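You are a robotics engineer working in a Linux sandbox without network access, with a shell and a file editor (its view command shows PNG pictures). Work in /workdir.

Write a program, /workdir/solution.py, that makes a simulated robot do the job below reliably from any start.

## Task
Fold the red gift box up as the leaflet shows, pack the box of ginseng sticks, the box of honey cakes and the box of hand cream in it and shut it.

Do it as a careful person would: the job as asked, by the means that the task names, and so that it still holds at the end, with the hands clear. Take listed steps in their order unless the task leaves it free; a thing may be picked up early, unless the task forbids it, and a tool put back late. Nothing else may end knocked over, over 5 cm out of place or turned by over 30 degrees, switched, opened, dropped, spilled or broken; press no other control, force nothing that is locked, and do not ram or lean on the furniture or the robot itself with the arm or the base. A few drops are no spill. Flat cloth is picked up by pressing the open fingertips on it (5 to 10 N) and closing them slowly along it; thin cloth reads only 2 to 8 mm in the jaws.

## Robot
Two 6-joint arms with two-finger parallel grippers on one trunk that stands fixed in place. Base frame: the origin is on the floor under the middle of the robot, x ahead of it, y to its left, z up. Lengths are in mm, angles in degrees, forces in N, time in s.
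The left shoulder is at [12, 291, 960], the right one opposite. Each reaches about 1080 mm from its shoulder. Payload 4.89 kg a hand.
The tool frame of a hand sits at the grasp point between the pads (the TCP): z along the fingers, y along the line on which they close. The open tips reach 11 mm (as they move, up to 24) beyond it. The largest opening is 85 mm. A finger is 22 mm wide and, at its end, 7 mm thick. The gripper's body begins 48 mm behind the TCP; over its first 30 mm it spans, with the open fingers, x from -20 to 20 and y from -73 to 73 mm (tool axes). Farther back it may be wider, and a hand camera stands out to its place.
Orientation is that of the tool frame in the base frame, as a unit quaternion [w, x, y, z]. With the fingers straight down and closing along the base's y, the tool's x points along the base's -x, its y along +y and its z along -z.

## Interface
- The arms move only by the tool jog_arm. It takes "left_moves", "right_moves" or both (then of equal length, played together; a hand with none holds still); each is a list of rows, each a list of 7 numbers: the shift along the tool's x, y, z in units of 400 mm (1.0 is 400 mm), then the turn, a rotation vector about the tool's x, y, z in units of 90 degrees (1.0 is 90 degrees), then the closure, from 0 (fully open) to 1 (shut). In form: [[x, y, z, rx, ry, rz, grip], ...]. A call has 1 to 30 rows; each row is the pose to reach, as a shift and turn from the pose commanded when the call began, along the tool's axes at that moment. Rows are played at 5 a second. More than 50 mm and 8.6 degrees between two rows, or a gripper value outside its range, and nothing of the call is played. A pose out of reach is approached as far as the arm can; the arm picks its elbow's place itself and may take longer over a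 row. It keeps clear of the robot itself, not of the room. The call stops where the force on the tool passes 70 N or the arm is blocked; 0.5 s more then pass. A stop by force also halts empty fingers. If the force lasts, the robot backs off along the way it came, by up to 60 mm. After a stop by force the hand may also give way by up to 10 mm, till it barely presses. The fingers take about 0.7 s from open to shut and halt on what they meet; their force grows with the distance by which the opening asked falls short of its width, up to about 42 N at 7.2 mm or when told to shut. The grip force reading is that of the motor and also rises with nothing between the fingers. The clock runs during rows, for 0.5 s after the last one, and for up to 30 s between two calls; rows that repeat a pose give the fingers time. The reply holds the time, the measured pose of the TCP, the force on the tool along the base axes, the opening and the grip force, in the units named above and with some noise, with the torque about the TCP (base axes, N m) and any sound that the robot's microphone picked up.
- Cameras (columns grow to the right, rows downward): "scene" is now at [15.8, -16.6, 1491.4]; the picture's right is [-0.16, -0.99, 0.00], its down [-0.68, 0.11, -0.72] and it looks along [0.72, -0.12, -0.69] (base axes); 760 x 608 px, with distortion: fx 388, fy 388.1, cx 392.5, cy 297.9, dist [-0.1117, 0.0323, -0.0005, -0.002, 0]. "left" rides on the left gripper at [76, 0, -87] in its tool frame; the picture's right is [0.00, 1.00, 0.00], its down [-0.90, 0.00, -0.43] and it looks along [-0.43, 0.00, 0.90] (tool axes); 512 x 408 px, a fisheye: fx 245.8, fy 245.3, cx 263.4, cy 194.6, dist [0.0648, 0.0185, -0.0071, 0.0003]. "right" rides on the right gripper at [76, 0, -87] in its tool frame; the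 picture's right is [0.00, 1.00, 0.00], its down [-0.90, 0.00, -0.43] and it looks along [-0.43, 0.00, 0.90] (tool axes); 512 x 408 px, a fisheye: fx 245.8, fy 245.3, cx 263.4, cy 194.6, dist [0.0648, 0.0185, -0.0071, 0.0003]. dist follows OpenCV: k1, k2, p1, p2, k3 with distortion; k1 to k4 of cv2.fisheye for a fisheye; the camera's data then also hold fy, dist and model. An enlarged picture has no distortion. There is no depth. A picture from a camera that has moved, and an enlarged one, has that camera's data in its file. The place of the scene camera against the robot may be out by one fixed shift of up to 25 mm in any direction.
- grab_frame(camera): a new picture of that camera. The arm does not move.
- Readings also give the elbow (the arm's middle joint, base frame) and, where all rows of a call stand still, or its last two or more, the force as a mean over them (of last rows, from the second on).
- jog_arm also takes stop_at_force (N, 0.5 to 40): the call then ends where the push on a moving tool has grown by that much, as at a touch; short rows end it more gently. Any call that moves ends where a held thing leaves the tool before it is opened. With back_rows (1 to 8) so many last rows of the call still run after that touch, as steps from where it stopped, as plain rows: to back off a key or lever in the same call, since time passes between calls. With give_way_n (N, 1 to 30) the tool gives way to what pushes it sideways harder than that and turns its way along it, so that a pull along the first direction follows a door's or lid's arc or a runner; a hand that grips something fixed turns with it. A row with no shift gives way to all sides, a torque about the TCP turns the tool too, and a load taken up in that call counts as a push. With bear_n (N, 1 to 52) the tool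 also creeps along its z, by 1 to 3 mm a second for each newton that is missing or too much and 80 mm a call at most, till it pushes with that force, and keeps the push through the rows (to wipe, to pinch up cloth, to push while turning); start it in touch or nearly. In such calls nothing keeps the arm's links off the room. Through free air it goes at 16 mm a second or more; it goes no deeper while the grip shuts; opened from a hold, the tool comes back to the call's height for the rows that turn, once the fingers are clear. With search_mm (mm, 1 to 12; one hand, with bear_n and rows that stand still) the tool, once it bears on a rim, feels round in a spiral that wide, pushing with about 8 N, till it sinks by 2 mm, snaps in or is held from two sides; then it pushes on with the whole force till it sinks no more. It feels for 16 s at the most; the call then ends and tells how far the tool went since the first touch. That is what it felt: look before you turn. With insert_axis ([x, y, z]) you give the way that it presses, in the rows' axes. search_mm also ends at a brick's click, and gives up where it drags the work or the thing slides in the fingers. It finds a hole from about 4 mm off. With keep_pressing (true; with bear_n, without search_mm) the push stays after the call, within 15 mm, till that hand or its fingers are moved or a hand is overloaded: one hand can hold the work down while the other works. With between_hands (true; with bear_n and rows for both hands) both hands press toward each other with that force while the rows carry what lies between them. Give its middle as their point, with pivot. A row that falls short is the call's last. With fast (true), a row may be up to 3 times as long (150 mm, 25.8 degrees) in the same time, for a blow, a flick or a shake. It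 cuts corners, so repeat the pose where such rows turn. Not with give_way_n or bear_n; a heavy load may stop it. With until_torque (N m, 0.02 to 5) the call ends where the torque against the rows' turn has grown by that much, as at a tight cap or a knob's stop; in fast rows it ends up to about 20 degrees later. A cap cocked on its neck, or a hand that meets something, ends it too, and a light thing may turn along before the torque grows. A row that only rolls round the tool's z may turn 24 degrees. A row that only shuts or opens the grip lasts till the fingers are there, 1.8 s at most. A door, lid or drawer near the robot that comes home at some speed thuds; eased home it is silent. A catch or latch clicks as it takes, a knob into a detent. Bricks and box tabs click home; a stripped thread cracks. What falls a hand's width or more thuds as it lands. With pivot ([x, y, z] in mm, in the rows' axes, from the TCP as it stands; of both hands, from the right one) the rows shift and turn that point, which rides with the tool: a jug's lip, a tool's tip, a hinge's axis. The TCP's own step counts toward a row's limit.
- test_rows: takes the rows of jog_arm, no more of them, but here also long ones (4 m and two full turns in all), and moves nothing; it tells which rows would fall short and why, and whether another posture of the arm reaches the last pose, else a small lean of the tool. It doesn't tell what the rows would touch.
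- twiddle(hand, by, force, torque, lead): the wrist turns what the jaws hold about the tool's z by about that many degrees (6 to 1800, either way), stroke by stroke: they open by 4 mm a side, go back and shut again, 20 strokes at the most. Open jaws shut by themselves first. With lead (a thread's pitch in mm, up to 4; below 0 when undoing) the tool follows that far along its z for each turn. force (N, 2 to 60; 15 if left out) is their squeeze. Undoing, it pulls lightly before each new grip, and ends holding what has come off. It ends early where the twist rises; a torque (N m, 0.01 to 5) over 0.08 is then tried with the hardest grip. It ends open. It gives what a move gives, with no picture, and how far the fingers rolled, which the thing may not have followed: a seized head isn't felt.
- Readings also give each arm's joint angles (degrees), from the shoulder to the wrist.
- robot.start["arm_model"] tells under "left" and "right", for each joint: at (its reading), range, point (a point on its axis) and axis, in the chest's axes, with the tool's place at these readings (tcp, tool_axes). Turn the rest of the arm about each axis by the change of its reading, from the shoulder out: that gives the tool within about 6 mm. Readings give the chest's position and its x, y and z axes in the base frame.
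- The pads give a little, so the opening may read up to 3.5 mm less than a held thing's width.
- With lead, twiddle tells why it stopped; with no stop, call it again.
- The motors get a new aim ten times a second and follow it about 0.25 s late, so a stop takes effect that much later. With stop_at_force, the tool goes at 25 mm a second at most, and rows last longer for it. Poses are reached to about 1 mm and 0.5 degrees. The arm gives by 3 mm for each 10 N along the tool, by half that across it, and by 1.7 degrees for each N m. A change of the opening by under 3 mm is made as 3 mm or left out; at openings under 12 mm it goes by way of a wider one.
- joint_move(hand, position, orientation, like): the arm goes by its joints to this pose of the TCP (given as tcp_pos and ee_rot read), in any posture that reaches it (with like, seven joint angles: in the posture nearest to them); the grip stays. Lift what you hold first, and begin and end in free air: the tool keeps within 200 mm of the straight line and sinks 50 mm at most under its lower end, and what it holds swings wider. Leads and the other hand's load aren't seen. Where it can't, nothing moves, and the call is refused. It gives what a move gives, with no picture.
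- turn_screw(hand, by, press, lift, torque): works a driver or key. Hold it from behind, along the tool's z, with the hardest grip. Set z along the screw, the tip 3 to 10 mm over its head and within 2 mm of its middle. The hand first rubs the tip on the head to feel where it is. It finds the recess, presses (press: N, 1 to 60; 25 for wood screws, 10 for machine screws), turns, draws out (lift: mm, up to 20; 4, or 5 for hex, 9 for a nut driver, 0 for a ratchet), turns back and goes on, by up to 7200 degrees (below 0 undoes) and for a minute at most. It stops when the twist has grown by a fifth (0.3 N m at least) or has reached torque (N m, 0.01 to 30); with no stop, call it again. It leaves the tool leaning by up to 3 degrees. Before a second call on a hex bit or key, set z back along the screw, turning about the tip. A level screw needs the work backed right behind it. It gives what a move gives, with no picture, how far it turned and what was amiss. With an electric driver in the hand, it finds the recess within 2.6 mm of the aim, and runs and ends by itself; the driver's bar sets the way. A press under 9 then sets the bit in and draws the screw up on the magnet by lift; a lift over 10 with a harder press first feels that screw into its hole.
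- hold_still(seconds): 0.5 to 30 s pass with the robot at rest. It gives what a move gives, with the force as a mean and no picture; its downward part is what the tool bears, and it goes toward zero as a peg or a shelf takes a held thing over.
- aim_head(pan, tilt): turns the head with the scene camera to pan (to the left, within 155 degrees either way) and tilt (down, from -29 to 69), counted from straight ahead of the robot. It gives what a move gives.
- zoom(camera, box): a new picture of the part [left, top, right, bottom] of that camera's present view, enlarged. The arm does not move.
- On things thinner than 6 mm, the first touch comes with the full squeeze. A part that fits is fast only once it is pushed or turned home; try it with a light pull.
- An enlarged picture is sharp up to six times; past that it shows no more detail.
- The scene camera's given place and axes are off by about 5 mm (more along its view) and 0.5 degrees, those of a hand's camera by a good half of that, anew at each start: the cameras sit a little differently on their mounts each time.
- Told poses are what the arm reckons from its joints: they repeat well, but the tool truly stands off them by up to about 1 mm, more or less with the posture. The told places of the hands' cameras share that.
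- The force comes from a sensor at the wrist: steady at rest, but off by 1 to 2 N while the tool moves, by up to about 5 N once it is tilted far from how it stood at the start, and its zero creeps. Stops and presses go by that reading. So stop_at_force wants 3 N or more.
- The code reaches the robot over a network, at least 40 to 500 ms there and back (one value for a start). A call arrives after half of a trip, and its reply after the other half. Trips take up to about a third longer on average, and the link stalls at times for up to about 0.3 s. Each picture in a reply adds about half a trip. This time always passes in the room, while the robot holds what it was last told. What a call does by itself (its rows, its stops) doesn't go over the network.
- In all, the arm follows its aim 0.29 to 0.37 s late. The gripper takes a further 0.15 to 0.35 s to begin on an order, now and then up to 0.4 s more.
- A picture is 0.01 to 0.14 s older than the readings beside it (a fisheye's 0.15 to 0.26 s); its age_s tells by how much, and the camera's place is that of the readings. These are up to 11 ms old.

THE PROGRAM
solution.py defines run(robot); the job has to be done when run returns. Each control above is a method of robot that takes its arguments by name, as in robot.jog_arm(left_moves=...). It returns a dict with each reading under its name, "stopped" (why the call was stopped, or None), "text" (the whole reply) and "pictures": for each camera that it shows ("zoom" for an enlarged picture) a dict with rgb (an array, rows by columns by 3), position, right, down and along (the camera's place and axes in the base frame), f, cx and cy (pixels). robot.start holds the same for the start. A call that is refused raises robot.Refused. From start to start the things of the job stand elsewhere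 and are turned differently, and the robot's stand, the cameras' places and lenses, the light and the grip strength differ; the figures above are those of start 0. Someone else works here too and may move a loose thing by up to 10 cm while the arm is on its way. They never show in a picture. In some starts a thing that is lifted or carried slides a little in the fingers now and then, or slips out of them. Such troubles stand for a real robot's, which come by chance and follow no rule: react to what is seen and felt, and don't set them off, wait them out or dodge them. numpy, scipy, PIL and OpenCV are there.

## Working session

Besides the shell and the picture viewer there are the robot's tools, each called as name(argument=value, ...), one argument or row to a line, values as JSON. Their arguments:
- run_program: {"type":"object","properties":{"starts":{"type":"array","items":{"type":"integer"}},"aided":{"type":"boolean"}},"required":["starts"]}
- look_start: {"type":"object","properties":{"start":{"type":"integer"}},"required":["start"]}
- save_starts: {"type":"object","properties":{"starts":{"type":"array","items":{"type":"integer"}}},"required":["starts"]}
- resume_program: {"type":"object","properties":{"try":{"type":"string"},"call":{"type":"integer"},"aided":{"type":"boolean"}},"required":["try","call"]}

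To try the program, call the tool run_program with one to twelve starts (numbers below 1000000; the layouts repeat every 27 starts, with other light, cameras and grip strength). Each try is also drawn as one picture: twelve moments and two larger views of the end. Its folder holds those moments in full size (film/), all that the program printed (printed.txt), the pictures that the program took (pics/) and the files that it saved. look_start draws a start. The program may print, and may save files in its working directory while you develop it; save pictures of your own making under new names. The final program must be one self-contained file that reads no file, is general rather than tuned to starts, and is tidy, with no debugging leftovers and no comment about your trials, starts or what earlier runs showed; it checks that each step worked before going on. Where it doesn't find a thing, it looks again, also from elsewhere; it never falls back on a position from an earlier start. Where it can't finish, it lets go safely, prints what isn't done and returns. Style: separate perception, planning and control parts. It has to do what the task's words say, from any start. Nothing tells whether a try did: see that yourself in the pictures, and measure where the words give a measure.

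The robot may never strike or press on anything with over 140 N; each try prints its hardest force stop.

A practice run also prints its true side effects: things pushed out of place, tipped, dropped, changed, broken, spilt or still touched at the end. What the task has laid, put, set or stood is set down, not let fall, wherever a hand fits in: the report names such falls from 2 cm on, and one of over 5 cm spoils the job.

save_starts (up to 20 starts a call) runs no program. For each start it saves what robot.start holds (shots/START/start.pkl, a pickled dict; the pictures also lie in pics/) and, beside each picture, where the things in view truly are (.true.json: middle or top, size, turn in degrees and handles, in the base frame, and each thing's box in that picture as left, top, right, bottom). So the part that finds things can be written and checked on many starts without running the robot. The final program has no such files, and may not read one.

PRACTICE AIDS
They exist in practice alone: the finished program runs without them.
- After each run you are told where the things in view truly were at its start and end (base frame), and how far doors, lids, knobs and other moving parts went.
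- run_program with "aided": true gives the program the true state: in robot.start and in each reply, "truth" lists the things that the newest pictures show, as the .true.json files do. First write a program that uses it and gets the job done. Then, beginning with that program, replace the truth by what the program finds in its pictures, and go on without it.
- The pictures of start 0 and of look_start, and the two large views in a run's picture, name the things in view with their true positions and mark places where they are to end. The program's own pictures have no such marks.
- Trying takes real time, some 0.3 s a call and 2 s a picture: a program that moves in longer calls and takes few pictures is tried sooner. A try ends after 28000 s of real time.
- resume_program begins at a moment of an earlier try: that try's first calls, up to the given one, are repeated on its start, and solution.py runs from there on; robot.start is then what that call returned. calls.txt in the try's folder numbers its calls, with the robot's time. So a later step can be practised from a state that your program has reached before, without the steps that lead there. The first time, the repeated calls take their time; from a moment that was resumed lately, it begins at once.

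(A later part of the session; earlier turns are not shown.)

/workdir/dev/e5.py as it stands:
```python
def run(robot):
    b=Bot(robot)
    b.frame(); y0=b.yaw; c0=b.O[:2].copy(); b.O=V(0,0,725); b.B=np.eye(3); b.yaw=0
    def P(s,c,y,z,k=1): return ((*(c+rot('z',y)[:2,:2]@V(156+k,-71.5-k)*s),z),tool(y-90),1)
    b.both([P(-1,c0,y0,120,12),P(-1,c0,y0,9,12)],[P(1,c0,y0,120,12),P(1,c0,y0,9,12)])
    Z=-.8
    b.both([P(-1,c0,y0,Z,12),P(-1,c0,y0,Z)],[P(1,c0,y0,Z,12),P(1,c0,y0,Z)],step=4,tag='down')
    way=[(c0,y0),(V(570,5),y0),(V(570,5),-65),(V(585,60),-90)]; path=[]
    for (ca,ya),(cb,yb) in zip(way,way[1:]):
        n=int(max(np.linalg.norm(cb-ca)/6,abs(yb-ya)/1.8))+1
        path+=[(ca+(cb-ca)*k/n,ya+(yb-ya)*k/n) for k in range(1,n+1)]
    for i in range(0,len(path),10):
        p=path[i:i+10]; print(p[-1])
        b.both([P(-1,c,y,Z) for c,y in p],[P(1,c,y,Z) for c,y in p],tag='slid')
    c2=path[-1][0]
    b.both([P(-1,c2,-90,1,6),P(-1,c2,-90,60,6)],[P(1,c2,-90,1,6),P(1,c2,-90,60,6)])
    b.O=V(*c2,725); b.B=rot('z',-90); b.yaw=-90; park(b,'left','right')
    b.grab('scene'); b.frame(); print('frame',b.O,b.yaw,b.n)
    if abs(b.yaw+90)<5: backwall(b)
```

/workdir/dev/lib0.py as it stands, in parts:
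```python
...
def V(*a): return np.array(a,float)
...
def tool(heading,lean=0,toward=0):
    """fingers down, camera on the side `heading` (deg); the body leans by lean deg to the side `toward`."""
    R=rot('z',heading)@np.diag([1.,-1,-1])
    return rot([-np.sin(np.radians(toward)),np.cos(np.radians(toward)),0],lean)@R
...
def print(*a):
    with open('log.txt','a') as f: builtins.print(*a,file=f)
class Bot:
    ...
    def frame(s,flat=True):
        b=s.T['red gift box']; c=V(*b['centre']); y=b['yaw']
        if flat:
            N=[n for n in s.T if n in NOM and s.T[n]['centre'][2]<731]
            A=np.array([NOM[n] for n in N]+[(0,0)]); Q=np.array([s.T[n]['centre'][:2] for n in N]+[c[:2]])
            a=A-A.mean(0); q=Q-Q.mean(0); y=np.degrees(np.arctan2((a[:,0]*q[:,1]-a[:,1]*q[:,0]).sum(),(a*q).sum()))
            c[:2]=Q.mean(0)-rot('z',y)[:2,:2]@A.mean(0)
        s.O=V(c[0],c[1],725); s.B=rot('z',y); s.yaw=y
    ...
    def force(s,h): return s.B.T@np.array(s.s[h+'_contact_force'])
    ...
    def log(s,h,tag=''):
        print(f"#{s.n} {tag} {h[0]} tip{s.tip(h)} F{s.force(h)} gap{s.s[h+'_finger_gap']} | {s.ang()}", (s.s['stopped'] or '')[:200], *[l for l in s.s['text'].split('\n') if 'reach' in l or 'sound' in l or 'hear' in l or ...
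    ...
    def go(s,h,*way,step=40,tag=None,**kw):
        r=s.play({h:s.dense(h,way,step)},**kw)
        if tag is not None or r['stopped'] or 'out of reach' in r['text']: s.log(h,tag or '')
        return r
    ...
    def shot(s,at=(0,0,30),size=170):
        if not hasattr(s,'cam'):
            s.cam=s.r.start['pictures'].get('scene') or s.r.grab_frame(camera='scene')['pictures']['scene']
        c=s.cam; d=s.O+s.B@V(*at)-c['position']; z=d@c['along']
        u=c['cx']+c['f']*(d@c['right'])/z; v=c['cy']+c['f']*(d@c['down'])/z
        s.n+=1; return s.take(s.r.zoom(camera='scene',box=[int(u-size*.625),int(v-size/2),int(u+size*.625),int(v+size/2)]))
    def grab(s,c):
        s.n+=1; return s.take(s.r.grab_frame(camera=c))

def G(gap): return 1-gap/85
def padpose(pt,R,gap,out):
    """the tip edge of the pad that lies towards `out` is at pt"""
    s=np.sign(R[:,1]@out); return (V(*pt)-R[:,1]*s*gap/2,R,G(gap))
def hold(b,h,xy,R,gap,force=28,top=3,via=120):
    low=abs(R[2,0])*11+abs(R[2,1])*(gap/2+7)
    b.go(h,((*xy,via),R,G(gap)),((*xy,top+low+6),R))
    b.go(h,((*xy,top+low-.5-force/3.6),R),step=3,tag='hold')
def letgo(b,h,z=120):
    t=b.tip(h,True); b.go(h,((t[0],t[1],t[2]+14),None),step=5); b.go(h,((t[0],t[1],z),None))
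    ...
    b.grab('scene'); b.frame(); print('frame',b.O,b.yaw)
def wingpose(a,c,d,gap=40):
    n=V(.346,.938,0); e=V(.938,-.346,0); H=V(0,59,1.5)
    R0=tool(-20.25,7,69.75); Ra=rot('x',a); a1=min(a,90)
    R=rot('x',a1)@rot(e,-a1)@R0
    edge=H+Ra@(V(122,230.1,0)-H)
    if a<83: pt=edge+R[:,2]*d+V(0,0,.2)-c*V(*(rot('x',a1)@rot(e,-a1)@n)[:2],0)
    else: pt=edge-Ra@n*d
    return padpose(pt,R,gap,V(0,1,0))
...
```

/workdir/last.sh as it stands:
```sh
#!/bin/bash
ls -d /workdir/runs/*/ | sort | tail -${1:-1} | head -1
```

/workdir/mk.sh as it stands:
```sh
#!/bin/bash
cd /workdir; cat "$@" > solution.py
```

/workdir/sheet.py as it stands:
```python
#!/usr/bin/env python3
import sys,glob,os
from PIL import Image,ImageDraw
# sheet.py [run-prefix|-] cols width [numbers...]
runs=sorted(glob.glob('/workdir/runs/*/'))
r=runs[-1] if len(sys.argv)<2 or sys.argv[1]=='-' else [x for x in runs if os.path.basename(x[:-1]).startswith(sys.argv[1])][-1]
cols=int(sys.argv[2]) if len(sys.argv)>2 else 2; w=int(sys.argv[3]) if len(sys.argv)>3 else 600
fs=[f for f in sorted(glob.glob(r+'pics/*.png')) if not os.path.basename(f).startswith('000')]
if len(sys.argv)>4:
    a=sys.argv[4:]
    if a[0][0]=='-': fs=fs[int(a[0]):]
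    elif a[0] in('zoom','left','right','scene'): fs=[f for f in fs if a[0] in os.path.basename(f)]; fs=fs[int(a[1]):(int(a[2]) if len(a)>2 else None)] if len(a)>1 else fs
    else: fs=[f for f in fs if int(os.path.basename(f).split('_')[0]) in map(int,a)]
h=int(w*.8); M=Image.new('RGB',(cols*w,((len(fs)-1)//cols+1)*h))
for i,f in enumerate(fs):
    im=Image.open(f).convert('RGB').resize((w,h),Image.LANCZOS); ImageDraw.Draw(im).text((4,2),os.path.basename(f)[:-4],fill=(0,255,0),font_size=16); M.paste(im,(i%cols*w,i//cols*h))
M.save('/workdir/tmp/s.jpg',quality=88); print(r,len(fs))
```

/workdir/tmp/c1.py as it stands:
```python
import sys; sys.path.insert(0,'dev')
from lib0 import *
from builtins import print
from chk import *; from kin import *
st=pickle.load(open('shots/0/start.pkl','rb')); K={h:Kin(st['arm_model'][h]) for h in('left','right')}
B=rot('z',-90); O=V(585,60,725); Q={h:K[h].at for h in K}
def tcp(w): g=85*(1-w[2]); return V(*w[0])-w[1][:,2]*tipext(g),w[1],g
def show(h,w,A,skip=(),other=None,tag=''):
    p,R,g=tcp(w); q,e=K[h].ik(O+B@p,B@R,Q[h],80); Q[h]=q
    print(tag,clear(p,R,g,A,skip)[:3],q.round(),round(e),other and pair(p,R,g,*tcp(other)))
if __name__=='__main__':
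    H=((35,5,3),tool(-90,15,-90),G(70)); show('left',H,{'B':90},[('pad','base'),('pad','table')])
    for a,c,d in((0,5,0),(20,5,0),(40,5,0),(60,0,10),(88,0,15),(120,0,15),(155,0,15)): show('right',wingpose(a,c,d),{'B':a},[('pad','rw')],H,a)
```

```bash
cd /workdir; cat $(./last.sh)log.txt; ./sheet.py - 2 500
```

```text
#2 down l tip[579.8  33.2  -0.3] F[-1.2  1.   2.7] gap0.0 |  box[716. -73.   1.] y-13 t0 
#2 down r tip[ 853.1 -178.9   -0. ] F[-0.2 -0.7  2. ] gap0.0 |  box[716. -73.   1.] y-13 t0 
(array([664.1, -45.2]), np.float64(-13.037802912363102))
#3 slid l tip[528.   60.5  -0.3] F[ 1.8 -1.2  2.9] gap0.0 |  box[666. -46.   1.] y-13 t0 
#3 slid r tip[ 801.  -151.7   -0. ] F[ 1.8 -1.1  2.5] gap0.0 |  box[666. -46.   1.] y-13 t0 
(array([611.8, -17.3]), np.float64(-13.037802912363102))
#4 slid l tip[475.5  88.7  -0.2] F[ 1.1 -1.9  3.6] gap0.0 |  box[614. -18.   2.] y-14 t0 
#4 slid r tip[ 748.4 -123.5   -0.1] F[ 1.9 -1.7  3.1] gap0.0 |  box[614. -18.   2.] y-14 t0 
(array([570.,   5.]), np.float64(-16.621402711510473))
#5 slid l tip[439.6 119.3  -0.1] F[-2.5 -0.9  3.9] gap0.0 |  box[569.   4.   1.] y-16 t0 
#5 slid r tip[ 699.6 -109.    -0.1] F[1.3 1.8 3.5] gap0.0 |  box[569.   4.   1.] y-16 t0 
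(array([570.,   5.]), np.float64(-34.539401707247336))
#6 slid l tip[481.5 153.9  -0.1] F[-0.6 -0.8  2.7] gap0.0 |  box[570.   5.   1.] y-34 t0 
#6 slid r tip[ 658.9 -143.8   -0. ] F[1.6 1.  3.7] gap0.0 |  box[570.   5.   1.] y-34 t0 
(array([570.,   5.]), np.float64(-52.45740070298419))
#7 slid l tip[531.7 173.5  -0.4] F[-1.6  0.3  2.9] gap0.0 |  box[571.   6.   1.] y-52 t0 
#7 slid r tip[ 608.3 -163.6   -0.1] F[1.6 0.5 3.1] gap0.0 |  box[571.   6.   1.] y-52 t0 
(array([573.2,  16.8]), -70.35714285714286)
#8 slid l tip[588.5 189.   -0.5] F[-1.4  0.2  2.6] gap0.0 |  box[573.  17.   2.] y-69 t0 
#8 slid r tip[ 557.9 -156.    -0.1] F[ 0.3 -2.9  3.2] gap0.0 |  box[573.  17.   2.] y-69 t0 
(array([583.9,  56.1]), -88.21428571428572)
#9 slid l tip[650.9 214.9  -0.1] F[-1.7  0.3  2.7] gap0.0 |  box[580.  55.   2.] y-87 t0 
#9 slid r tip[ 516.4 -103.7   -0.3] F[ 0.3 -2.2  2.9] gap0.0 |  box[580.  55.   2.] y-87 t0 
(array([585.,  60.]), -90.0)
#10 slid l tip[657.1 217.   -0.3] F[-1.   0.4  2.9] gap0.0 |  box[581.  60.   2.] y-89 t0 
#10 slid r tip[512.6 -97.2  -0. ] F[ 0.8 -2.8  3. ] gap0.0 |  box[581.  60.   2.] y-89 t0 
frame [581.3  60.  725. ] -89.13761154569896 13
#15 hold l tip[5.6 5.2 4.5] F[ 0.2 -3.6 16.1] gap71.6 |  box[ 0.  -0.3  1. ] y0 t0 
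#17 push r tip[114.9 210.3   3.2] F[ 3.4  7.7 -0.3] gap40.8 |  box[ 0.  -0.3  1. ] y0 t0 
#18 a10 r tip[115.8 206.2  33. ] F[ 3.6  4.7 -0.8] gap40.4 | B=7 L=6 rw=2 box[ 0.  -0.3  1. ] y0 t0 
#19 a20 r tip[114.7 197.9  62. ] F[-0.   4.4 -0.4] gap40.4 | B=12 L=10 rw=10 box[ 0.  -0.3  1. ] y0 t0 
#20 a30 r tip[114.8 183.8  88.6] F[-0.3 -0.3 -0.5] gap40.0 | B=1 L=-1 box[ 0.  -0.3  1. ] y0 t0 
#21 a40 r tip[115.9 166.8 113.5] F[-0.3 -0.2 -0.5] gap40.0 | B=1 L=-1 box[ 0.  -0.3  1. ] y0 t0 
#22 a88 r tip[117.5  45.3 160.6] F[-0.7  0.2  0. ] gap40.0 | B=1 L=-1 box[ 0.  -0.3  1. ] y0 t0 
#24 a40 r tip[113.9 170.6  99.3] F[-0.5 -0.4 -0.1] gap40.0 | B=1 L=-1 box[ 0.  -0.3  1. ] y0 t0 
#25  l tip[ 5.   5.  10.7] F[ 0.3  0.1 -0.1] gap70.0 | B=1 L=-1 box[ 0.  -0.3  1. ] y0 t0 stopped in row 3 (left hand): the held thing left the tool; the commanded pose is now the measured one
#28 hold l tip[-205.1    1.1    3.6] F[ 1.1 -1.9 16.8] gap71.6 | B=1 L=-1 box[ 0.  -0.3  2. ] y0 t0 
#29 a90 r tip[118.3  40.7 161.6] F[-0.6  0.1 -0.1] gap40.0 | B=1 box[ 0.  -0.3  2. ] y0 t0 
#30 a120 r tip[118.3 -38.6 141.7] F[-0.5 -0.1 -0.4] gap40.0 |  box[ 0.  -0.3  2. ] y0 t0 
#31 a140 r tip[118.4 -80.  106.8] F[-0.2 -0.4 -0.1] gap40.0 |  box[ 0.  -0.3  2. ] y0 t0 
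#32 a155 r tip[ 119.  -103.3   72.9] F[-0.2 -0.5  0. ] gap40.0 |  box[ 0.  -0.3  2. ] y0 t0 
#34 a110 r tip[118.7 -13.4 152.4] F[-1.1 -0.8 -0.1] gap40.0 |  box[ 0.  -0.3  2. ] y0 t0 
#35 a90 r tip[118.1  40.2 161.4] F[-0.4 -0.6  0.1] gap40.0 | B=1 box[ 0.  -0.3  2. ] y0 t0 
#36 a75 r tip[116.6  83.4 155.5] F[-1.  -0.5  0. ] gap40.0 | B=1 box[ 0.  -0.3  2. ] y0 t0 
#37 off r tip[245.7  84.1 235.5] F[-0.4 -0.3 -0.3] gap40.0 | B=1 L=-1 box[ 0.  -0.3  2. ] y0 t0 
#38  l tip[-205.3    0.3   10.9] F[0.1 0.2 0.2] gap70.0 | B=1 L=-1 box[ 0.  -0.3  1. ] y0 t0 stopped in row 3 (left hand): the held thing left the tool; the commanded pose is now the measured one
/workdir/runs/016_start0/ 4
```

```bash
cd /workdir
cat > dev/e6.py <<'E'
def run(robot):
    b=Bot(robot); b.grab('scene'); b.frame()
    hold(b,'left',(5,5),tool(-90,15,-90),85,45)
    b.frame()
    w=wingpose(0,-8,0); b.go('right',(w[0]+V(0,0,100),w[1],w[2]),(w[0]+V(0,0,6),w[1],w[2]))
    C=9
    b.go('right',w,wingpose(0,C,0),step=3,tag='push')
    for a in range(4,41,4): b.go('right',*[wingpose(k,C+a/12,0) for k in (a-3,a-2,a-1,a)],tag=f'a{a}')
    b.shot((0,100,40),200)
E
./mk.sh dev/lib0.py dev/e6.py
```

```text
(no output)
```

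resume_program(
  try="016_start0",
  call=13,
  aided=true,
)

```text
start 0: the program ran to its end; ended at 62 s after 16 calls; force stops 0; side effects: gift box is still touched; picture: runs/017_start0/film.png
truly, at the start (base frame, mm): red gift box middle [716.0, -73.0, 726.0], turned -13.0 degrees; box of ginseng sticks middle [931.0, -406.0, 737.0], turned -40.0 degrees; red gift box inside top [717.0, -69.0, 728.0], turned -13.0 degrees; box of honey cakes middle [991.0, -335.0, 737.0], turned -40.0 degrees; box of hand cream middle [1050.0, -265.0, 737.0], turned -40.0 degrees; red gift box front wall middle [695.0, -167.0, 726.0], turned to 0.0 degrees (shut 90.0, open 0.0); red gift box left back ear middle [620.0, 47.0, 726.0], turned to 0.0 degrees (shut 90.0, open 0.0); red gift box left lid wing middle [647.0, 139.0, 726.0], turned to 0.0 degrees (shut 90.0, open 0.0); red gift box left front ear middle [577.0, -138.0, 726.0], turned to -0.0 degrees (shut 90.0, open 0.0); red gift box left wall top middle [544.0, -33.0, 726.0], turned to 0.0 degrees (shut 90.0, open 0.0); red gift box left inner wall middle [505.0, -24.0, 726.0], turned to 0.0 degrees (shut 90.0, open 0.0); red gift box left outer wall middle [584.0, -43.0, 726.0], turned to -0.0 degrees (shut 90.0, open 0.0); red gift box right front ear middle [813.0, -193.0, 726.0], turned to -0.0 degrees (shut 90.0, open 0.0); red gift box back wall middle [738.0, 21.0, 726.0], turned to -0.0 degrees (shut 90.0, open 0.0); red gift box lid middle [760.0, 113.0, 726.0], turned to -0.0 degrees (shut 90.0, open 0.0); red gift box tuck flap middle [780.0, 202.0, 726.0], turned to -0.0 degrees (shut 90.0, open 0.0)
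truly, at the end (base frame, mm): red gift box middle [580.0, 60.0, 726.0], turned -89.0 degrees; box of ginseng sticks middle [931.0, -406.0, 737.0], turned -40.0 degrees; red gift box inside top [584.0, 61.0, 728.0], turned -89.0 degrees; box of honey cakes middle [991.0, -335.0, 737.0], turned -40.0 degrees; box of hand cream middle [1050.0, -265.0, 737.0], turned -40.0 degrees; red gift box back wall middle [677.0, 61.0, 726.0], turned to 0.0 degrees (shut 90.0, open 0.0); red gift box front wall middle [484.0, 60.0, 727.0], turned to 0.3 degrees (shut 90.0, open 0.0); red gift box right outer wall middle [581.0, -76.0, 727.0], turned to 0.1 degrees (shut 90.0, open 0.0); red gift box right lid wing middle [772.0, -53.0, 731.0], turned to 0.6 degrees (shut 90.0, open 0.0); red gift box left outer wall middle [579.0, 196.0, 727.0], turned to 0.3 degrees (shut 90.0, open 0.0); red gift box right back ear middle [676.0, -60.0, 727.0], turned to 0.1 degrees (shut 90.0, open 0.0); red gift box right front ear middle [486.0, -62.0, 727.0], turned to 0.1 degrees (shut 90.0, open 0.0); red gift box left back ear middle [674.0, 183.0, 727.0], turned to 0.4 degrees (shut 90.0, open 0.0); red gift box left front ear middle [484.0, 181.0, 727.0], turned to 0.0 degrees (shut 90.0, open 0.0); red gift box right wall top middle [581.0, -116.0, 727.0], turned to -0.0 degrees (shut 90.0, open 0.0); red gift box lid middle [771.0, 62.0, 731.0], turned to 4.0 degrees (shut 90.0, open 0.0)
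truly, parts that move: red gift box front wall turns from 90 (shut) to 0 (open) degrees: 0 at the start, 0 to 0.3 on the way, 0.3 at the end; red gift box left back ear turns from 90 (shut) to 0 (open) degrees: 0 at the start, 0 to 0.4 on the way, 0.4 at the end; red gift box left lid wing turns from 90 (shut) to 0 (open) degrees: 0 at the start, 0 to 0 on the way, 0 at the end; red gift box left front ear turns from 90 (shut) to 0 (open) degrees: -0 at the start, -0 to -0 on the way, 0 at the end; red gift box left wall top turns from 90 (shut) to 0 (open) degrees: 0 at the start, 0 to 0 on the way, 0 at the end; red gift box left inner wall turns from 90 (shut) to 0 (open) degrees: 0 at the start, 0 to 0 on the way, 0 at the end; red gift box left outer wall turns from 90 (shut) to 0 (open) degrees: -0 at the start, -0 to 0.3 on the way, 0.3 at the end; red gift box right front ear turns from 90 (shut) to 0 (open) degrees: -0 at the start, -0 to 0.1 on the way, 0.1 at the end
```

```bash
cd /workdir; cat $(./last.sh)log.txt; ./sheet.py - 2 500
```

```text
#3 hold l tip[5.5 6.1 4.9] F[-3.6 -4.8 25.2] gap85.6 |  box[ 0.  -0.3  1. ] y0 t0 
#5 push r tip[114.8 207.5   4.5] F[ 6.  15.  -0.1] gap42.4 | L=1 box[-0.  -1.3  1. ] y0 t0 
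#6 a4 r tip[114.8 206.6  16.9] F[ 7.4 11.4  0.1] gap42.0 | B=2 L=4 rw=1 box[-0.  -1.3  1. ] y-1 t0 
#7 a8 r tip[114.7 204.8  29.4] F[ 7.9 10.2  0.7] gap42.0 | B=4 L=7 rw=2 box[-0.  -1.3  1. ] y-1 t0 
#8 a12 r tip[115.1 202.3  40.9] F[ 6.7 10.1  0.7] gap42.0 | B=7 L=10 rw=2 box[-0.  -1.3  1. ] y-1 t0 
#9 a16 r tip[114.9 198.3  53.2] F[5.9 8.8 1. ] gap42.0 | B=10 L=12 rw=3 box[-0.  -1.3  1. ] y0 t0 
#10 a20 r tip[113.5 194.   64.1] F[4.  8.  1.3] gap41.6 | B=10 L=14 rw=13 box[-1.  -1.3  1. ] y0 t0 
#11 a24 r tip[113.3 188.2  74.9] F[3.3 6.4 0.9] gap41.6 | B=12 L=18 rw=15 box[-1.  -1.3  1. ] y0 t0 
#12 a28 r tip[113.7 181.7  85.2] F[1.8 3.9 0.5] gap41.2 | B=13 L=22 rw=15 box[-1.  -1.3  1. ] y0 t0 
#13 a32 r tip[113.1 174.   94.6] F[-1.1 -0.3 -0.5] gap40.4 | L=4 rw=1 box[-1.  -1.3  1. ] y0 t0 
#14 a36 r tip[113.3 167.  104.3] F[-0.3 -0.2 -0.1] gap40.4 | L=4 rw=1 box[-0.  -1.3  1. ] y0 t0 
#15 a40 r tip[114.  159.5 113.9] F[-0.1 -0.1 -0.2] gap40.4 | L=4 rw=1 box[-0.  -1.3  1. ] y0 t0 
/workdir/runs/017_start0/ 3
```

```bash
cd /workdir
python3 - <<'E'
s=open('dev/lib0.py').read()
i=s.index('def wingpose')
s=s[:i]+'''def aim(shaft,close,cam):
    """orientation from the shaft direction (tip to wrist), the closing line and the rough side of the camera"""
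    z=-V(*shaft)/np.linalg.norm(shaft); y=V(*close)-z*(z@V(*close)); y/=np.linalg.norm(y); x=np.cross(y,z)
    if x@V(*cam)<0: x,y=-x,-y
    return np.stack([x,y,z],1)
sind=lambda a:np.sin(np.radians(a)); cosd=lambda a:np.cos(np.radians(a))
def fpt(a,r,n=0,x=0): return V(x,-59,1.5)+V(0,-cosd(a),sind(a))*r+V(0,sind(a),cosd(a))*n
def bpt(a,r,n=0,x=0): return V(x,59,1.5)+V(0,cosd(a),sind(a))*r+V(0,-sind(a),cosd(a))*n
def fliftpose(a,c): return padpose(fpt(a,75.5-c,-1.2,26),tool(0,7,-90),36,V(0,-1,0))
def wingpose(a,x=126,n=-1.5,r=138,gap=45):
    lam=np.interp(a,[0,6,20,60,120,160],[55,55,65,55,40,35]); m=V(0,-sind(a),cosd(a))
    R=aim((sind(lam),0,cosd(lam)),m,(-cosd(lam)*sind(a),cosd(a),sind(lam)*sind(a)))
    return padpose(bpt(a,r,n,x),R,gap,-m)
def up(w,*d): return (w[0]+(V(0,0,d[0]) if len(d)==1 else V(*d)),*w[1:])
'''
open('dev/lib0.py','w').write(s)
E
cat > tmp/c3.py <<'E'
import sys; sys.path.insert(0,'tmp')
from c1 import *
H=((10,25,3),tool(90,20,135),0); show('left',H,{},[('pad','base'),('pad','table')])
for a in(0,20,41): show('right',fliftpose(a,8),{'F':a},[('pad','F')],H,f'F{a}')
H=((5,0,3),tool(-90,20,-135),0); show('left',H,{'B':90,'F':17},[('pad','base'),('pad','table')])
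for a in(2.5,10,20,40,60,90): show('right',wingpose(a),{'B':a,'rw':15},[('pad','rw')],H,f'B{a}')
H=((-195,0,3),tool(180,15,180),0); show('left',H,{'B':155,'F':17},[('pad','li'),('pad','table')])
for a in(90,120,140,160): show('right',wingpose(a),{'B':a,'rw':5},[('pad','rw')],H,f'B{a}')
E
sed -i 's/^if __name__.*/if 0:/' tmp/c1.py; python3 tmp/c3.py
```

```text
 [(-4.8, 'fol', 'table'), (0.0, 'fol', 'base'), (20.3, 'link', 'base')] [ 16.  45.  91. 125.  73. 175.] 99 None
F0 [(-0.6, 'pad', 'table'), (4.1, 'fol', 'F'), (6.0, 'fol', 'table')] [ 37.  37. 108. 150.  94. -53.] 0 69.4
F20 [(4.1, 'fol', 'F'), (22.6, 'pad', 'table'), (29.2, 'fol', 'table')] [ 37.  34. 107. 147.  94. -54.] 0 70.6
F41 [(4.6, 'fol', 'F'), (32.0, 'link', 'F'), (44.0, 'pad', 'table')] [ 36.  33. 106. 144.  94. -54.] 0 64.2
 [(-4.8, 'fol', 'table'), (0.0, 'fol', 'base'), (20.3, 'link', 'base')] [ 19.  40. 114. 172.  81.  21.] 0 None
B2.5 [(-0.2, 'pad', 'table'), (1.4, 'fol', 'table'), (8.9, 'link', 'table')] [   1.   58.   80.  139.   35. -175.] 30 182.0
B10 [(11.5, 'link', 'rw'), (12.0, 'fol', 'rw'), (16.3, 'pad', 'table')] [   1.   56.   81.  139.   32. -175.] 81 175.5
B20 [(14.5, 'link', 'rw'), (14.8, 'fol', 'rw'), (37.3, 'pad', 'L')] [  -1.   55.   84.  138.   25. -175.] 151 166.4
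B40 [(12.0, 'fol', 'rw'), (14.0, 'link', 'rw'), (35.2, 'pad', 'L')] [  -0.   47.   91.  138.   30. -175.] 257 138.5
B60 [(14.9, 'fol', 'rw'), (17.9, 'link', 'rw'), (33.3, 'pad', 'L')] [   1.   39.   98.  138.   35. -175.] 357 111.6
B90 [(19.8, 'fol', 'rw'), (25.0, 'link', 'rw'), (31.6, 'pad', 'L')] [   3.   29.  109.  141.   43. -175.] 477 81.3
 [(4.9, 'fol', 'li'), (5.1, 'pad', 'lt'), (7.9, 'fol', 'table')] [ -4.  33. 119. 150.  75. -94.] 0 None
B90 [(13.4, 'fol', 'rw'), (18.6, 'link', 'rw'), (31.6, 'pad', 'L')] [   3.   29.  109.  141.   43. -175.] 477 305.6
B120 [(15.0, 'fol', 'rw'), (27.4, 'link', 'rw'), (29.9, 'pad', 'L')] [   5.   24.  119.  147.   50. -175.] 569 301.2
B140 [(15.1, 'fol', 'rw'), (29.2, 'pad', 'L'), (34.0, 'link', 'rw')] [   6.   25.  125.  154.   53. -175.] 646 302.9
B160 [(14.6, 'fol', 'rw'), (21.5, 'pad', 'table'), (25.5, 'pad', 'rfe')] [   7.   29.  128.  162.   55. -175.] 755 304.0
```

```bash
cd /workdir
sed -i 's/(-cosd(lam)\*sind(a),cosd(a),sind(lam)\*sind(a))/(cosd(lam)*sind(a),-cosd(a),-sind(lam)*sind(a))/' dev/lib0.py; sed -i 's/tool(90,20,135)/tool(-90,20,135)/' tmp/c3.py; python3 tmp/c3.py
cat > dev/e6.py <<'E'
def run(robot):
    b=Bot(robot); b.grab('scene'); b.frame()
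    hold(b,'left',(15,20),tool(-90,15,90),85,45)
    b.frame()
    w=fliftpose(0,-8); b.go('right',up(w,100),up(w,6))
    b.go('right',w,fliftpose(0,8),step=3,tag='push')
    for a in (21,42): b.go('right',*[fliftpose(k,8) for k in range(a-18,a+1,3)],tag=f'a{a}')
    b.go('right',*[fliftpose(k,8) for k in range(39,20,-3)],fliftpose(18,0),fliftpose(18,-10),up(fliftpose(18,-10),60),tag='free')
    w=wingpose(2.5,180); b.go('right',((200,-60,150),None),up(w,100))
    letgo(b,'left',80); hold(b,'left',(-20,-112),tool(-90),60,14,via=80)
    b.shot((0,100,20),220); b.grab('right')
    print([ (n,t['centre']) for n,t in b.T.items() if 'wing' in n or 'flap' in n])
E
./mk.sh dev/lib0.py dev/e6.py
```

```text
 [(-4.8, 'fol', 'table'), (0.0, 'fol', 'base'), (20.3, 'link', 'base')] [ 16.  45.  91. 125.  73.  14.] 0 None
F0 [(-0.6, 'pad', 'table'), (4.1, 'fol', 'F'), (6.0, 'fol', 'table')] [ 37.  37. 108. 150.  94. -53.] 0 17.6
F20 [(4.1, 'fol', 'F'), (22.6, 'pad', 'table'), (29.2, 'fol', 'table')] [ 37.  34. 107. 147.  94. -54.] 0 15.8
F41 [(4.6, 'fol', 'F'), (32.0, 'link', 'F'), (44.0, 'pad', 'table')] [ 36.  33. 106. 144.  94. -54.] 0 13.6
 [(-4.8, 'fol', 'table'), (0.0, 'fol', 'base'), (20.3, 'link', 'base')] [ 19.  40. 114. 172.  81.  21.] 0 None
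B2.5 [(-0.2, 'pad', 'table'), (1.4, 'fol', 'table'), (8.9, 'link', 'table')] [  1.  58.  80. 139.  35.  -1.] 0 163.8
B10 [(11.5, 'link', 'rw'), (12.0, 'fol', 'rw'), (16.3, 'pad', 'table')] [  1.  56.  81. 139.  32. -11.] 0 170.6
B20 [(14.5, 'link', 'rw'), (14.8, 'fol', 'rw'), (37.3, 'pad', 'L')] [ -1.  55.  84. 138.  25. -24.] 0 166.4
B40 [(12.0, 'fol', 'rw'), (14.0, 'link', 'rw'), (35.2, 'pad', 'L')] [ -0.  47.  91. 138.  30. -44.] 0 138.5
B60 [(14.9, 'fol', 'rw'), (17.9, 'link', 'rw'), (33.3, 'pad', 'L')] [  1.  39.  98. 138.  35. -63.] 0 111.6
B90 [(19.8, 'fol', 'rw'), (25.0, 'link', 'rw'), (31.6, 'pad', 'L')] [  3.  29. 109. 141.  43. -86.] 0 81.3
 [(4.9, 'fol', 'li'), (5.1, 'pad', 'lt'), (7.9, 'fol', 'table')] [ -4.  33. 119. 150.  75. -94.] 0 None
B90 [(13.4, 'fol', 'rw'), (18.6, 'link', 'rw'), (31.6, 'pad', 'L')] [  3.  29. 109. 141.  43. -86.] 0 305.6
B120 [(15.0, 'fol', 'rw'), (27.4, 'link', 'rw'), (29.9, 'pad', 'L')] [   5.   24.  119.  147.   50. -104.] 0 301.2
B140 [(15.1, 'fol', 'rw'), (29.2, 'pad', 'L'), (34.0, 'link', 'rw')] [   6.   25.  125.  154.   53. -118.] 0 302.9
B160 [(14.6, 'fol', 'rw'), (21.5, 'pad', 'table'), (25.5, 'pad', 'rfe')] [   7.   29.  128.  161.   55. -139.] 0 304.0
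```

resume_program(
  try="016_start0",
  call=13,
  aided=true,
)

```text
start 0: the program ran to its end; ended at 66 s after 15 calls; force stops 0; side effects: gift box front is still touched; picture: runs/018_start0/film.png
truly, at the start (base frame, mm): red gift box middle [716.0, -73.0, 726.0], turned -13.0 degrees; box of ginseng sticks middle [931.0, -406.0, 737.0], turned -40.0 degrees; red gift box inside top [717.0, -69.0, 728.0], turned -13.0 degrees; box of honey cakes middle [991.0, -335.0, 737.0], turned -40.0 degrees; box of hand cream middle [1050.0, -265.0, 737.0], turned -40.0 degrees; red gift box front wall middle [695.0, -167.0, 726.0], turned to 0.0 degrees (shut 90.0, open 0.0); red gift box left back ear middle [620.0, 47.0, 726.0], turned to 0.0 degrees (shut 90.0, open 0.0); red gift box left lid wing middle [647.0, 139.0, 726.0], turned to 0.0 degrees (shut 90.0, open 0.0); red gift box left front ear middle [577.0, -138.0, 726.0], turned to -0.0 degrees (shut 90.0, open 0.0); red gift box left wall top middle [544.0, -33.0, 726.0], turned to 0.0 degrees (shut 90.0, open 0.0); red gift box left inner wall middle [505.0, -24.0, 726.0], turned to 0.0 degrees (shut 90.0, open 0.0); red gift box left outer wall middle [584.0, -43.0, 726.0], turned to -0.0 degrees (shut 90.0, open 0.0); red gift box right front ear middle [813.0, -193.0, 726.0], turned to -0.0 degrees (shut 90.0, open 0.0); red gift box back wall middle [738.0, 21.0, 726.0], turned to -0.0 degrees (shut 90.0, open 0.0); red gift box lid middle [760.0, 113.0, 726.0], turned to -0.0 degrees (shut 90.0, open 0.0); red gift box tuck flap middle [780.0, 202.0, 726.0], turned to -0.0 degrees (shut 90.0, open 0.0)
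truly, at the end (base frame, mm): red gift box middle [582.0, 60.0, 726.0], turned -89.0 degrees; box of ginseng sticks middle [931.0, -406.0, 737.0], turned -40.0 degrees; red gift box inside top [586.0, 60.0, 728.0], turned -89.0 degrees; box of honey cakes middle [991.0, -335.0, 737.0], turned -40.0 degrees; box of hand cream middle [1050.0, -265.0, 737.0], turned -40.0 degrees; red gift box front wall middle [486.0, 58.0, 726.0], turned to -0.0 degrees (shut 90.0, open 0.0); red gift box left front ear middle [485.0, 180.0, 727.0], turned to 0.0 degrees (shut 90.0, open 0.0); red gift box right front ear middle [489.0, -63.0, 726.0], turned to 0.0 degrees (shut 90.0, open 0.0); red gift box right lid wing middle [775.0, -52.0, 727.0], turned to 0.0 degrees (shut 90.0, open 0.0); red gift box left outer wall middle [580.0, 196.0, 727.0], turned to 0.0 degrees (shut 90.0, open 0.0); red gift box right back ear middle [679.0, -60.0, 727.0], turned to 0.0 degrees (shut 90.0, open 0.0); red gift box right outer wall middle [584.0, -76.0, 727.0], turned to 0.0 degrees (shut 90.0, open 0.0); red gift box left wall top middle [579.0, 237.0, 727.0], turned to 0.0 degrees (shut 90.0, open 0.0); red gift box back wall middle [679.0, 61.0, 727.0], turned to -0.0 degrees (shut 90.0, open 0.0); red gift box right wall top middle [585.0, -117.0, 727.0], turned to 0.0 degrees (shut 90.0, open 0.0); red gift box left inner wall middle [578.0, 277.0, 727.0], turned to 0.0 degrees (shut 90.0, open 0.0)
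truly, parts that move: red gift box front wall turns from 90 (shut) to 0 (open) degrees: 0 at the start, 0 to 0 on the way, -0 at the end; red gift box left back ear turns from 90 (shut) to 0 (open) degrees: 0 at the start, 0 to 0.1 on the way, 0.1 at the end; red gift box left lid wing turns from 90 (shut) to 0 (open) degrees: 0 at the start, 0 to 0 on the way, 0 at the end; red gift box left front ear turns from 90 (shut) to 0 (open) degrees: -0 at the start, -0 to -0 on the way, 0 at the end; red gift box left wall top turns from 90 (shut) to 0 (open) degrees: 0 at the start, 0 to 0 on the way, 0 at the end; red gift box left inner wall turns from 90 (shut) to 0 (open) degrees: 0 at the start, 0 to 0 on the way, 0 at the end; red gift box left outer wall turns from 90 (shut) to 0 (open) degrees: -0 at the start, -0 to -0 on the way, 0 at the end; red gift box right front ear turns from 90 (shut) to 0 (open) degrees: -0 at the start, -0 to -0 on the way, 0 at the end
```

```bash
cd /workdir; cat $(./last.sh)log.txt; ./sheet.py - 2 500 -2
```

```text
#3 hold l tip[15.6 21.3  4.8] F[-3.2 -8.9 27.3] gap85.6 |  box[ 0.  -0.3  1. ] y0 t0 
#5 push r tip[  25.4 -110.4    5.2] F[-0.4 -2.6  3.5] gap36.8 |  box[0.  0.7 1. ] y0 t0 
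#6 a21 r tip[  25.8 -105.7   27.6] F[-0.2  0.1 -0.3] gap36.4 |  box[0.  0.7 1. ] y0 t0 
#7 a42 r tip[ 25.9 -93.7  48.1] F[-0.5 -3.  -1.3] gap36.4 |  box[0.  0.7 1. ] y0 t0 
#8 free r tip[  26.3 -124.2   89.8] F[-0.2  0.  -0.6] gap36.4 |  box[0.  0.7 1. ] y0 t0 
#13 hold l tip[ -19.3 -111.1    2.6] F[-0.3 -1.5  8.3] gap60.4 |  box[0.  0.7 1. ] y0 t0 
[('right lid wing', [775.0, -52.0, 727.0])]
/workdir/runs/018_start0/ 2
```

```bash
cd /workdir; cat > dev/e6.py <<'E'
def run(robot):
    b=Bot(robot); b.grab('scene'); b.frame()
    hold(b,'left',(15,20),tool(-90,15,90),85,45)
    b.frame()
    w=fliftpose(0,-8); b.go('right',up(w,100),up(w,6)); Z=-1.2
    b.go('right',up(w,Z),step=3,tag='down')
    for c in (1,4,6,8): b.go('right',up(fliftpose(0,c),Z),step=3,tag=f'push{c}')
    for a in (3,6,12,21,42): b.go('right',*[fliftpose(k,8) for k in range(a-(18 if a==42 else 6 if a==21 else 3 if a==12 else 0),a+1,3)],tag=f'a{a}')
    b.go('right',*[fliftpose(k,8) for k in range(39,20,-3)],fliftpose(18,0),fliftpose(18,-10),up(fliftpose(18,-10),60),tag='free')
    w=wingpose(2.5,180); b.go('right',((200,-60,150),None),up(w,100))
    letgo(b,'left',80); hold(b,'left',(-20,-112),tool(-90),60,14,via=80)
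    b.shot((0,100,20),220); b.grab('right')
    print([ (n,t['centre']) for n,t in b.T.items() if 'wing' in n or 'flap' in n])
E
./mk.sh dev/lib0.py dev/e6.py
```

```text
(no output)
```

resume_program(
  try="016_start0",
  call=13,
  aided=true,
)

```text
start 0: the program ran to its end; ended at 72 s after 22 calls; force stops 0; side effects: gift box front is still touched; picture: runs/019_start0/film.png
truly, at the start (base frame, mm): red gift box middle [716.0, -73.0, 726.0], turned -13.0 degrees; box of ginseng sticks middle [931.0, -406.0, 737.0], turned -40.0 degrees; red gift box inside top [717.0, -69.0, 728.0], turned -13.0 degrees; box of honey cakes middle [991.0, -335.0, 737.0], turned -40.0 degrees; box of hand cream middle [1050.0, -265.0, 737.0], turned -40.0 degrees; red gift box front wall middle [695.0, -167.0, 726.0], turned to 0.0 degrees (shut 90.0, open 0.0); red gift box left back ear middle [620.0, 47.0, 726.0], turned to 0.0 degrees (shut 90.0, open 0.0); red gift box left lid wing middle [647.0, 139.0, 726.0], turned to 0.0 degrees (shut 90.0, open 0.0); red gift box left front ear middle [577.0, -138.0, 726.0], turned to -0.0 degrees (shut 90.0, open 0.0); red gift box left wall top middle [544.0, -33.0, 726.0], turned to 0.0 degrees (shut 90.0, open 0.0); red gift box left inner wall middle [505.0, -24.0, 726.0], turned to 0.0 degrees (shut 90.0, open 0.0); red gift box left outer wall middle [584.0, -43.0, 726.0], turned to -0.0 degrees (shut 90.0, open 0.0); red gift box right front ear middle [813.0, -193.0, 726.0], turned to -0.0 degrees (shut 90.0, open 0.0); red gift box back wall middle [738.0, 21.0, 726.0], turned to -0.0 degrees (shut 90.0, open 0.0); red gift box lid middle [760.0, 113.0, 726.0], turned to -0.0 degrees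 (shut 90.0, open 0.0); red gift box tuck flap middle [780.0, 202.0, 726.0], turned to -0.0 degrees (shut 90.0, open 0.0)
truly, at the end (base frame, mm): red gift box middle [583.0, 60.0, 727.0], turned -89.0 degrees; box of ginseng sticks middle [931.0, -406.0, 737.0], turned -40.0 degrees; red gift box inside top [587.0, 60.0, 728.0], turned -89.0 degrees; box of honey cakes middle [991.0, -335.0, 737.0], turned -40.0 degrees; box of hand cream middle [1050.0, -265.0, 737.0], turned -40.0 degrees; red gift box front wall middle [486.0, 58.0, 726.0], turned to -0.0 degrees (shut 90.0, open 0.0); red gift box left front ear middle [486.0, 180.0, 727.0], turned to 0.0 degrees (shut 90.0, open 0.0); red gift box right front ear middle [489.0, -63.0, 727.0], turned to 0.0 degrees (shut 90.0, open 0.0); red gift box right lid wing middle [776.0, -52.0, 727.0], turned to 0.0 degrees (shut 90.0, open 0.0); red gift box left outer wall middle [580.0, 196.0, 726.0], turned to 0.0 degrees (shut 90.0, open 0.0); red gift box right back ear middle [680.0, -60.0, 727.0], turned to 0.0 degrees (shut 90.0, open 0.0); red gift box right outer wall middle [585.0, -76.0, 727.0], turned to 0.0 degrees (shut 90.0, open 0.0); red gift box left wall top middle [580.0, 237.0, 727.0], turned to 0.0 degrees (shut 90.0, open 0.0); red gift box back wall middle [679.0, 62.0, 727.0], turned to -0.0 degrees (shut 90.0, open 0.0); red gift box right wall top middle [585.0, -117.0, 727.0], turned to 0.0 degrees (shut 90.0, open 0.0); red gift box left inner wall middle [579.0, 277.0, 727.0], turned to 0.0 degrees (shut 90.0, open 0.0)
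truly, parts that move: red gift box front wall turns from 90 (shut) to 0 (open) degrees: 0 at the start, 0 to 10.9 on the way, -0 at the end; red gift box left back ear turns from 90 (shut) to 0 (open) degrees: 0 at the start, 0 to 0.1 on the way, 0.1 at the end; red gift box left lid wing turns from 90 (shut) to 0 (open) degrees: 0 at the start, 0 to 0 on the way, 0 at the end; red gift box left front ear turns from 90 (shut) to 0 (open) degrees: -0 at the start, -0 to -0 on the way, 0 at the end; red gift box left wall top turns from 90 (shut) to 0 (open) degrees: 0 at the start, 0 to 0 on the way, 0 at the end; red gift box left inner wall turns from 90 (shut) to 0 (open) degrees: 0 at the start, 0 to 0 on the way, 0 at the end; red gift box left outer wall turns from 90 (shut) to 0 (open) degrees: -0 at the start, -0 to -0 on the way, 0 at the end; red gift box right front ear turns from 90 (shut) to 0 (open) degrees: -0 at the start, -0 to -0 on the way, 0 at the end
```

```bash
cd /workdir; cat $(./last.sh)log.txt; ./sheet.py - 2 500 -2
```

```text
#3 hold l tip[15.9 21.5  4.8] F[-0.6 -8.8 27.4] gap85.6 |  box[ 0.  -0.3  1. ] y0 t0 
#5 down r tip[  26.1 -125.9    2.6] F[-0.7  0.8  0.6] gap36.4 |  box[0.  0.7 1. ] y0 t0 
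#6 push1 r tip[  26.3 -117.4    2.7] F[-1.2 -1.6  2.2] gap36.4 |  box[0.  0.7 1. ] y0 t0 
#7 push4 r tip[  25.9 -114.9    2.4] F[ 0.1 -2.5  1.5] gap36.8 |  box[0.  0.7 1. ] y0 t0 
#8 push6 r tip[  25.9 -113.9    2.3] F[ 0.8 -6.2  2.4] gap37.2 |  box[0.  0.7 1. ] y0 t0 
#9 push8 r tip[  25.7 -112.5    2.2] F[ 0.9 -8.3  1.1] gap37.2 |  box[0.  1.7 1. ] y0 t0 
#10 a3 r tip[  25.8 -112.6    5.5] F[ 1.7 -7.4 -0.2] gap37.2 | F=2 box[0.  1.7 1. ] y0 t0 
#11 a6 r tip[  25.7 -112.2   10. ] F[ 1.5 -7.3 -1. ] gap37.2 | F=6 box[0.  1.7 1. ] y0 t0 
#12 a12 r tip[  25.9 -111.2   16.7] F[-0.9 -7.  -1.4] gap37.2 | F=11 box[0.  1.7 1. ] y0 t0 
#13 a21 r tip[  25.6 -105.9   28.1] F[-1.2 -0.3 -0.6] gap36.4 |  box[0.  1.7 1. ] y0 t0 
#14 a42 r tip[ 26.3 -93.4  48.8] F[-0.8 -0.3 -0.4] gap36.4 |  box[0.  1.7 1. ] y0 t0 
#15 free r tip[  25.9 -124.    89.7] F[-0.1  0.  -0.1] gap36.4 |  box[0.  1.7 1. ] y0 t0 
#20 hold l tip[ -19.1 -111.2    2.5] F[-0.5 -1.3  8.3] gap60.4 |  box[0.  1.7 1. ] y0 t0 
[('right lid wing', [776.0, -52.0, 727.0])]
/workdir/runs/019_start0/ 2
```

```bash
cd /workdir; cat >> dev/lib0.py <<'E'
def hold(b,h,xy,R,gap,force=28,top=3,via=120):
    low=abs(R[2,0])*11+abs(R[2,1])*(gap/2+7)
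    b.go(h,((*xy,via),R,G(gap)),((*xy,top+low+6),R)); f0=b.force(h)
    t=V(*xy,top+low-force/3.6); b.go(h,(t,R),step=3)
    for _ in range(3):
        e=b.force(h)-f0-V(0,0,force)
        if np.linalg.norm(e)<.12*force+1: break
        t=t+e*V(.3,.3,.33); b.go(h,(t,R),step=3)
    b.log(h,'hold')
def compress(b,h,pose,P,out,Z=-1.2):
    w=pose(0,-8); b.go(h,up(w,100),up(w,6)); f0=b.force(h)
    b.go(h,up(w,Z),step=3); c=P/2.5
    for _ in range(5):
        b.go(h,up(pose(0,c),Z),step=3,tag=f'push{c:.1f}'); f=(b.force(h)-f0)@out
        if f>P-1: break
        c+=min(4,(P-f)/1.6)
    return c
def precrease(b):
    hold(b,'left',(15,20),tool(-90,15,90),85,30)
    b.frame()
    c=compress(b,'right',fliftpose,14,V(0,-1,0))
    for a in (21,42): b.go('right',*[fliftpose(k,c) for k in range(a-18,a+1,3)],tag=f'a{a}')
    b.go('right',*[fliftpose(k,c) for k in range(39,20,-3)],fliftpose(18,0),fliftpose(18,-10),up(fliftpose(18,-10),60),tag='free')
E
cat > dev/e6.py <<'E'
def run(robot):
    b=Bot(robot); b.grab('scene'); b.frame(); precrease(b)
    w=wingpose(2.5,180); b.go('right',((200,-60,150),None),up(w,100))
    letgo(b,'left',80); hold(b,'left',(-20,-112),tool(-90),60,12,via=80)
    b.shot((0,100,20),220); b.grab('right')
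    print([ (n,t['centre']) for n,t in b.T.items() if 'wing' in n or 'flap' in n])
E
./mk.sh dev/lib0.py dev/e6.py
```

```text
(no output)
```

resume_program(
  try="016_start0",
  call=13,
  aided=true,
)

```text
start 0: the program ran to its end; ended at 71 s after 21 calls; force stops 0; side effects: gift box front is still touched; picture: runs/020_start0/film.png
truly, at the start (base frame, mm): red gift box middle [716.0, -73.0, 726.0], turned -13.0 degrees; box of ginseng sticks middle [931.0, -406.0, 737.0], turned -40.0 degrees; red gift box inside top [717.0, -69.0, 728.0], turned -13.0 degrees; box of honey cakes middle [991.0, -335.0, 737.0], turned -40.0 degrees; box of hand cream middle [1050.0, -265.0, 737.0], turned -40.0 degrees; red gift box front wall middle [695.0, -167.0, 726.0], turned to 0.0 degrees (shut 90.0, open 0.0); red gift box left back ear middle [620.0, 47.0, 726.0], turned to 0.0 degrees (shut 90.0, open 0.0); red gift box left lid wing middle [647.0, 139.0, 726.0], turned to 0.0 degrees (shut 90.0, open 0.0); red gift box left front ear middle [577.0, -138.0, 726.0], turned to -0.0 degrees (shut 90.0, open 0.0); red gift box left wall top middle [544.0, -33.0, 726.0], turned to 0.0 degrees (shut 90.0, open 0.0); red gift box left inner wall middle [505.0, -24.0, 726.0], turned to 0.0 degrees (shut 90.0, open 0.0); red gift box left outer wall middle [584.0, -43.0, 726.0], turned to -0.0 degrees (shut 90.0, open 0.0); red gift box right front ear middle [813.0, -193.0, 726.0], turned to -0.0 degrees (shut 90.0, open 0.0); red gift box back wall middle [738.0, 21.0, 726.0], turned to -0.0 degrees (shut 90.0, open 0.0); red gift box lid middle [760.0, 113.0, 726.0], turned to -0.0 degrees (shut 90.0, open 0.0); red gift box tuck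 flap middle [780.0, 202.0, 726.0], turned to -0.0 degrees (shut 90.0, open 0.0)
truly, at the end (base frame, mm): red gift box middle [580.0, 60.0, 733.0], turned -89.0 degrees; box of ginseng sticks middle [931.0, -406.0, 737.0], turned -40.0 degrees; red gift box inside top [584.0, 60.0, 735.0], turned -89.0 degrees; box of honey cakes middle [991.0, -335.0, 737.0], turned -40.0 degrees; box of hand cream middle [1050.0, -265.0, 737.0], turned -40.0 degrees; red gift box front wall middle [484.0, 59.0, 727.0], turned to 6.3 degrees (shut 90.0, open 0.0); red gift box left front ear middle [483.0, 180.0, 727.0], turned to 0.0 degrees (shut 90.0, open 0.0); red gift box right lid wing middle [772.0, -52.0, 753.0], turned to 0.0 degrees (shut 90.0, open 0.0); red gift box right front ear middle [487.0, -63.0, 727.0], turned to 0.0 degrees (shut 90.0, open 0.0); red gift box left outer wall middle [578.0, 196.0, 733.0], turned to 0.1 degrees (shut 90.0, open 0.0); red gift box right back ear middle [676.0, -60.0, 743.0], turned to 0.0 degrees (shut 90.0, open 0.0); red gift box right outer wall middle [582.0, -76.0, 733.0], turned to 0.0 degrees (shut 90.0, open 0.0); red gift box left wall top middle [577.0, 237.0, 733.0], turned to 0.0 degrees (shut 90.0, open 0.0); red gift box back wall middle [676.0, 62.0, 743.0], turned to -0.7 degrees (shut 90.0, open 0.0); red gift box lid middle [770.0, 63.0, 753.0], turned to -0.0 degrees (shut 90.0, open 0.0); red gift box right wall top middle [582.0, -117.0, 733.0], turned to 0.0 degrees (shut 90.0, open 0.0)
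truly, parts that move: red gift box front wall turns from 90 (shut) to 0 (open) degrees: 0 at the start, 0 to 38.3 on the way, 6.3 at the end; red gift box left back ear turns from 90 (shut) to 0 (open) degrees: 0 at the start, 0 to 0.2 on the way, 0.2 at the end; red gift box left lid wing turns from 90 (shut) to 0 (open) degrees: 0 at the start, 0 to 0 on the way, 0 at the end; red gift box left front ear turns from 90 (shut) to 0 (open) degrees: -0 at the start, -0 to -0 on the way, 0 at the end; red gift box left wall top turns from 90 (shut) to 0 (open) degrees: 0 at the start, 0 to 0 on the way, 0 at the end; red gift box left inner wall turns from 90 (shut) to 0 (open) degrees: 0 at the start, 0 to 0 on the way, 0 at the end; red gift box left outer wall turns from 90 (shut) to 0 (open) degrees: -0 at the start, -0 to 0.1 on the way, 0.1 at the end; red gift box right front ear turns from 90 (shut) to 0 (open) degrees: -0 at the start, -0 to -0 on the way, 0 at the end
```

```bash
cd /workdir; cat $(./last.sh)log.txt; ./sheet.py - 2 500 -2
```

```text
#5 hold l tip[15.7 21.5  4.7] F[-1.1 -2.4 27.9] gap85.6 |  box[ 0.  -0.3  1. ] y0 t0 
#8 push5.6 r tip[  26.  -114.8    2.6] F[-0.  -7.1  4.1] gap37.2 |  box[ 0.  -0.3  1. ] y0 t0 
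#9 push9.6 r tip[  26.  -113.4    2.5] F[  0.3 -13.3   3. ] gap38.0 |  box[0.  0.7 1. ] y0 t0 
#10 a21 r tip[  26.  -108.9   25.6] F[  0.1 -12.1  -0.4] gap38.0 | F=18 box[0.  1.7 1. ] y0 t0 
#11 a42 r tip[ 26.1 -96.3  48.7] F[  2.4 -12.7   5.2] gap38.0 | F=38 box[0.  1.7 1. ] y0 t0 
#12 free r tip[  26.3 -124.    89.6] F[-0.7 -0.2 -0.2] gap36.4 | F=16 box[0.  1.7 1. ] y0 t0 
#19 hold l tip[ -19.1 -111.4    2.2] F[-0.6 -2.4 14. ] gap60.8 | B=-1 F=6 box[-0.  -1.3  8. ] y0 t6 
[('right lid wing', [772.0, -52.0, 753.0])]
/workdir/runs/020_start0/ 2
```

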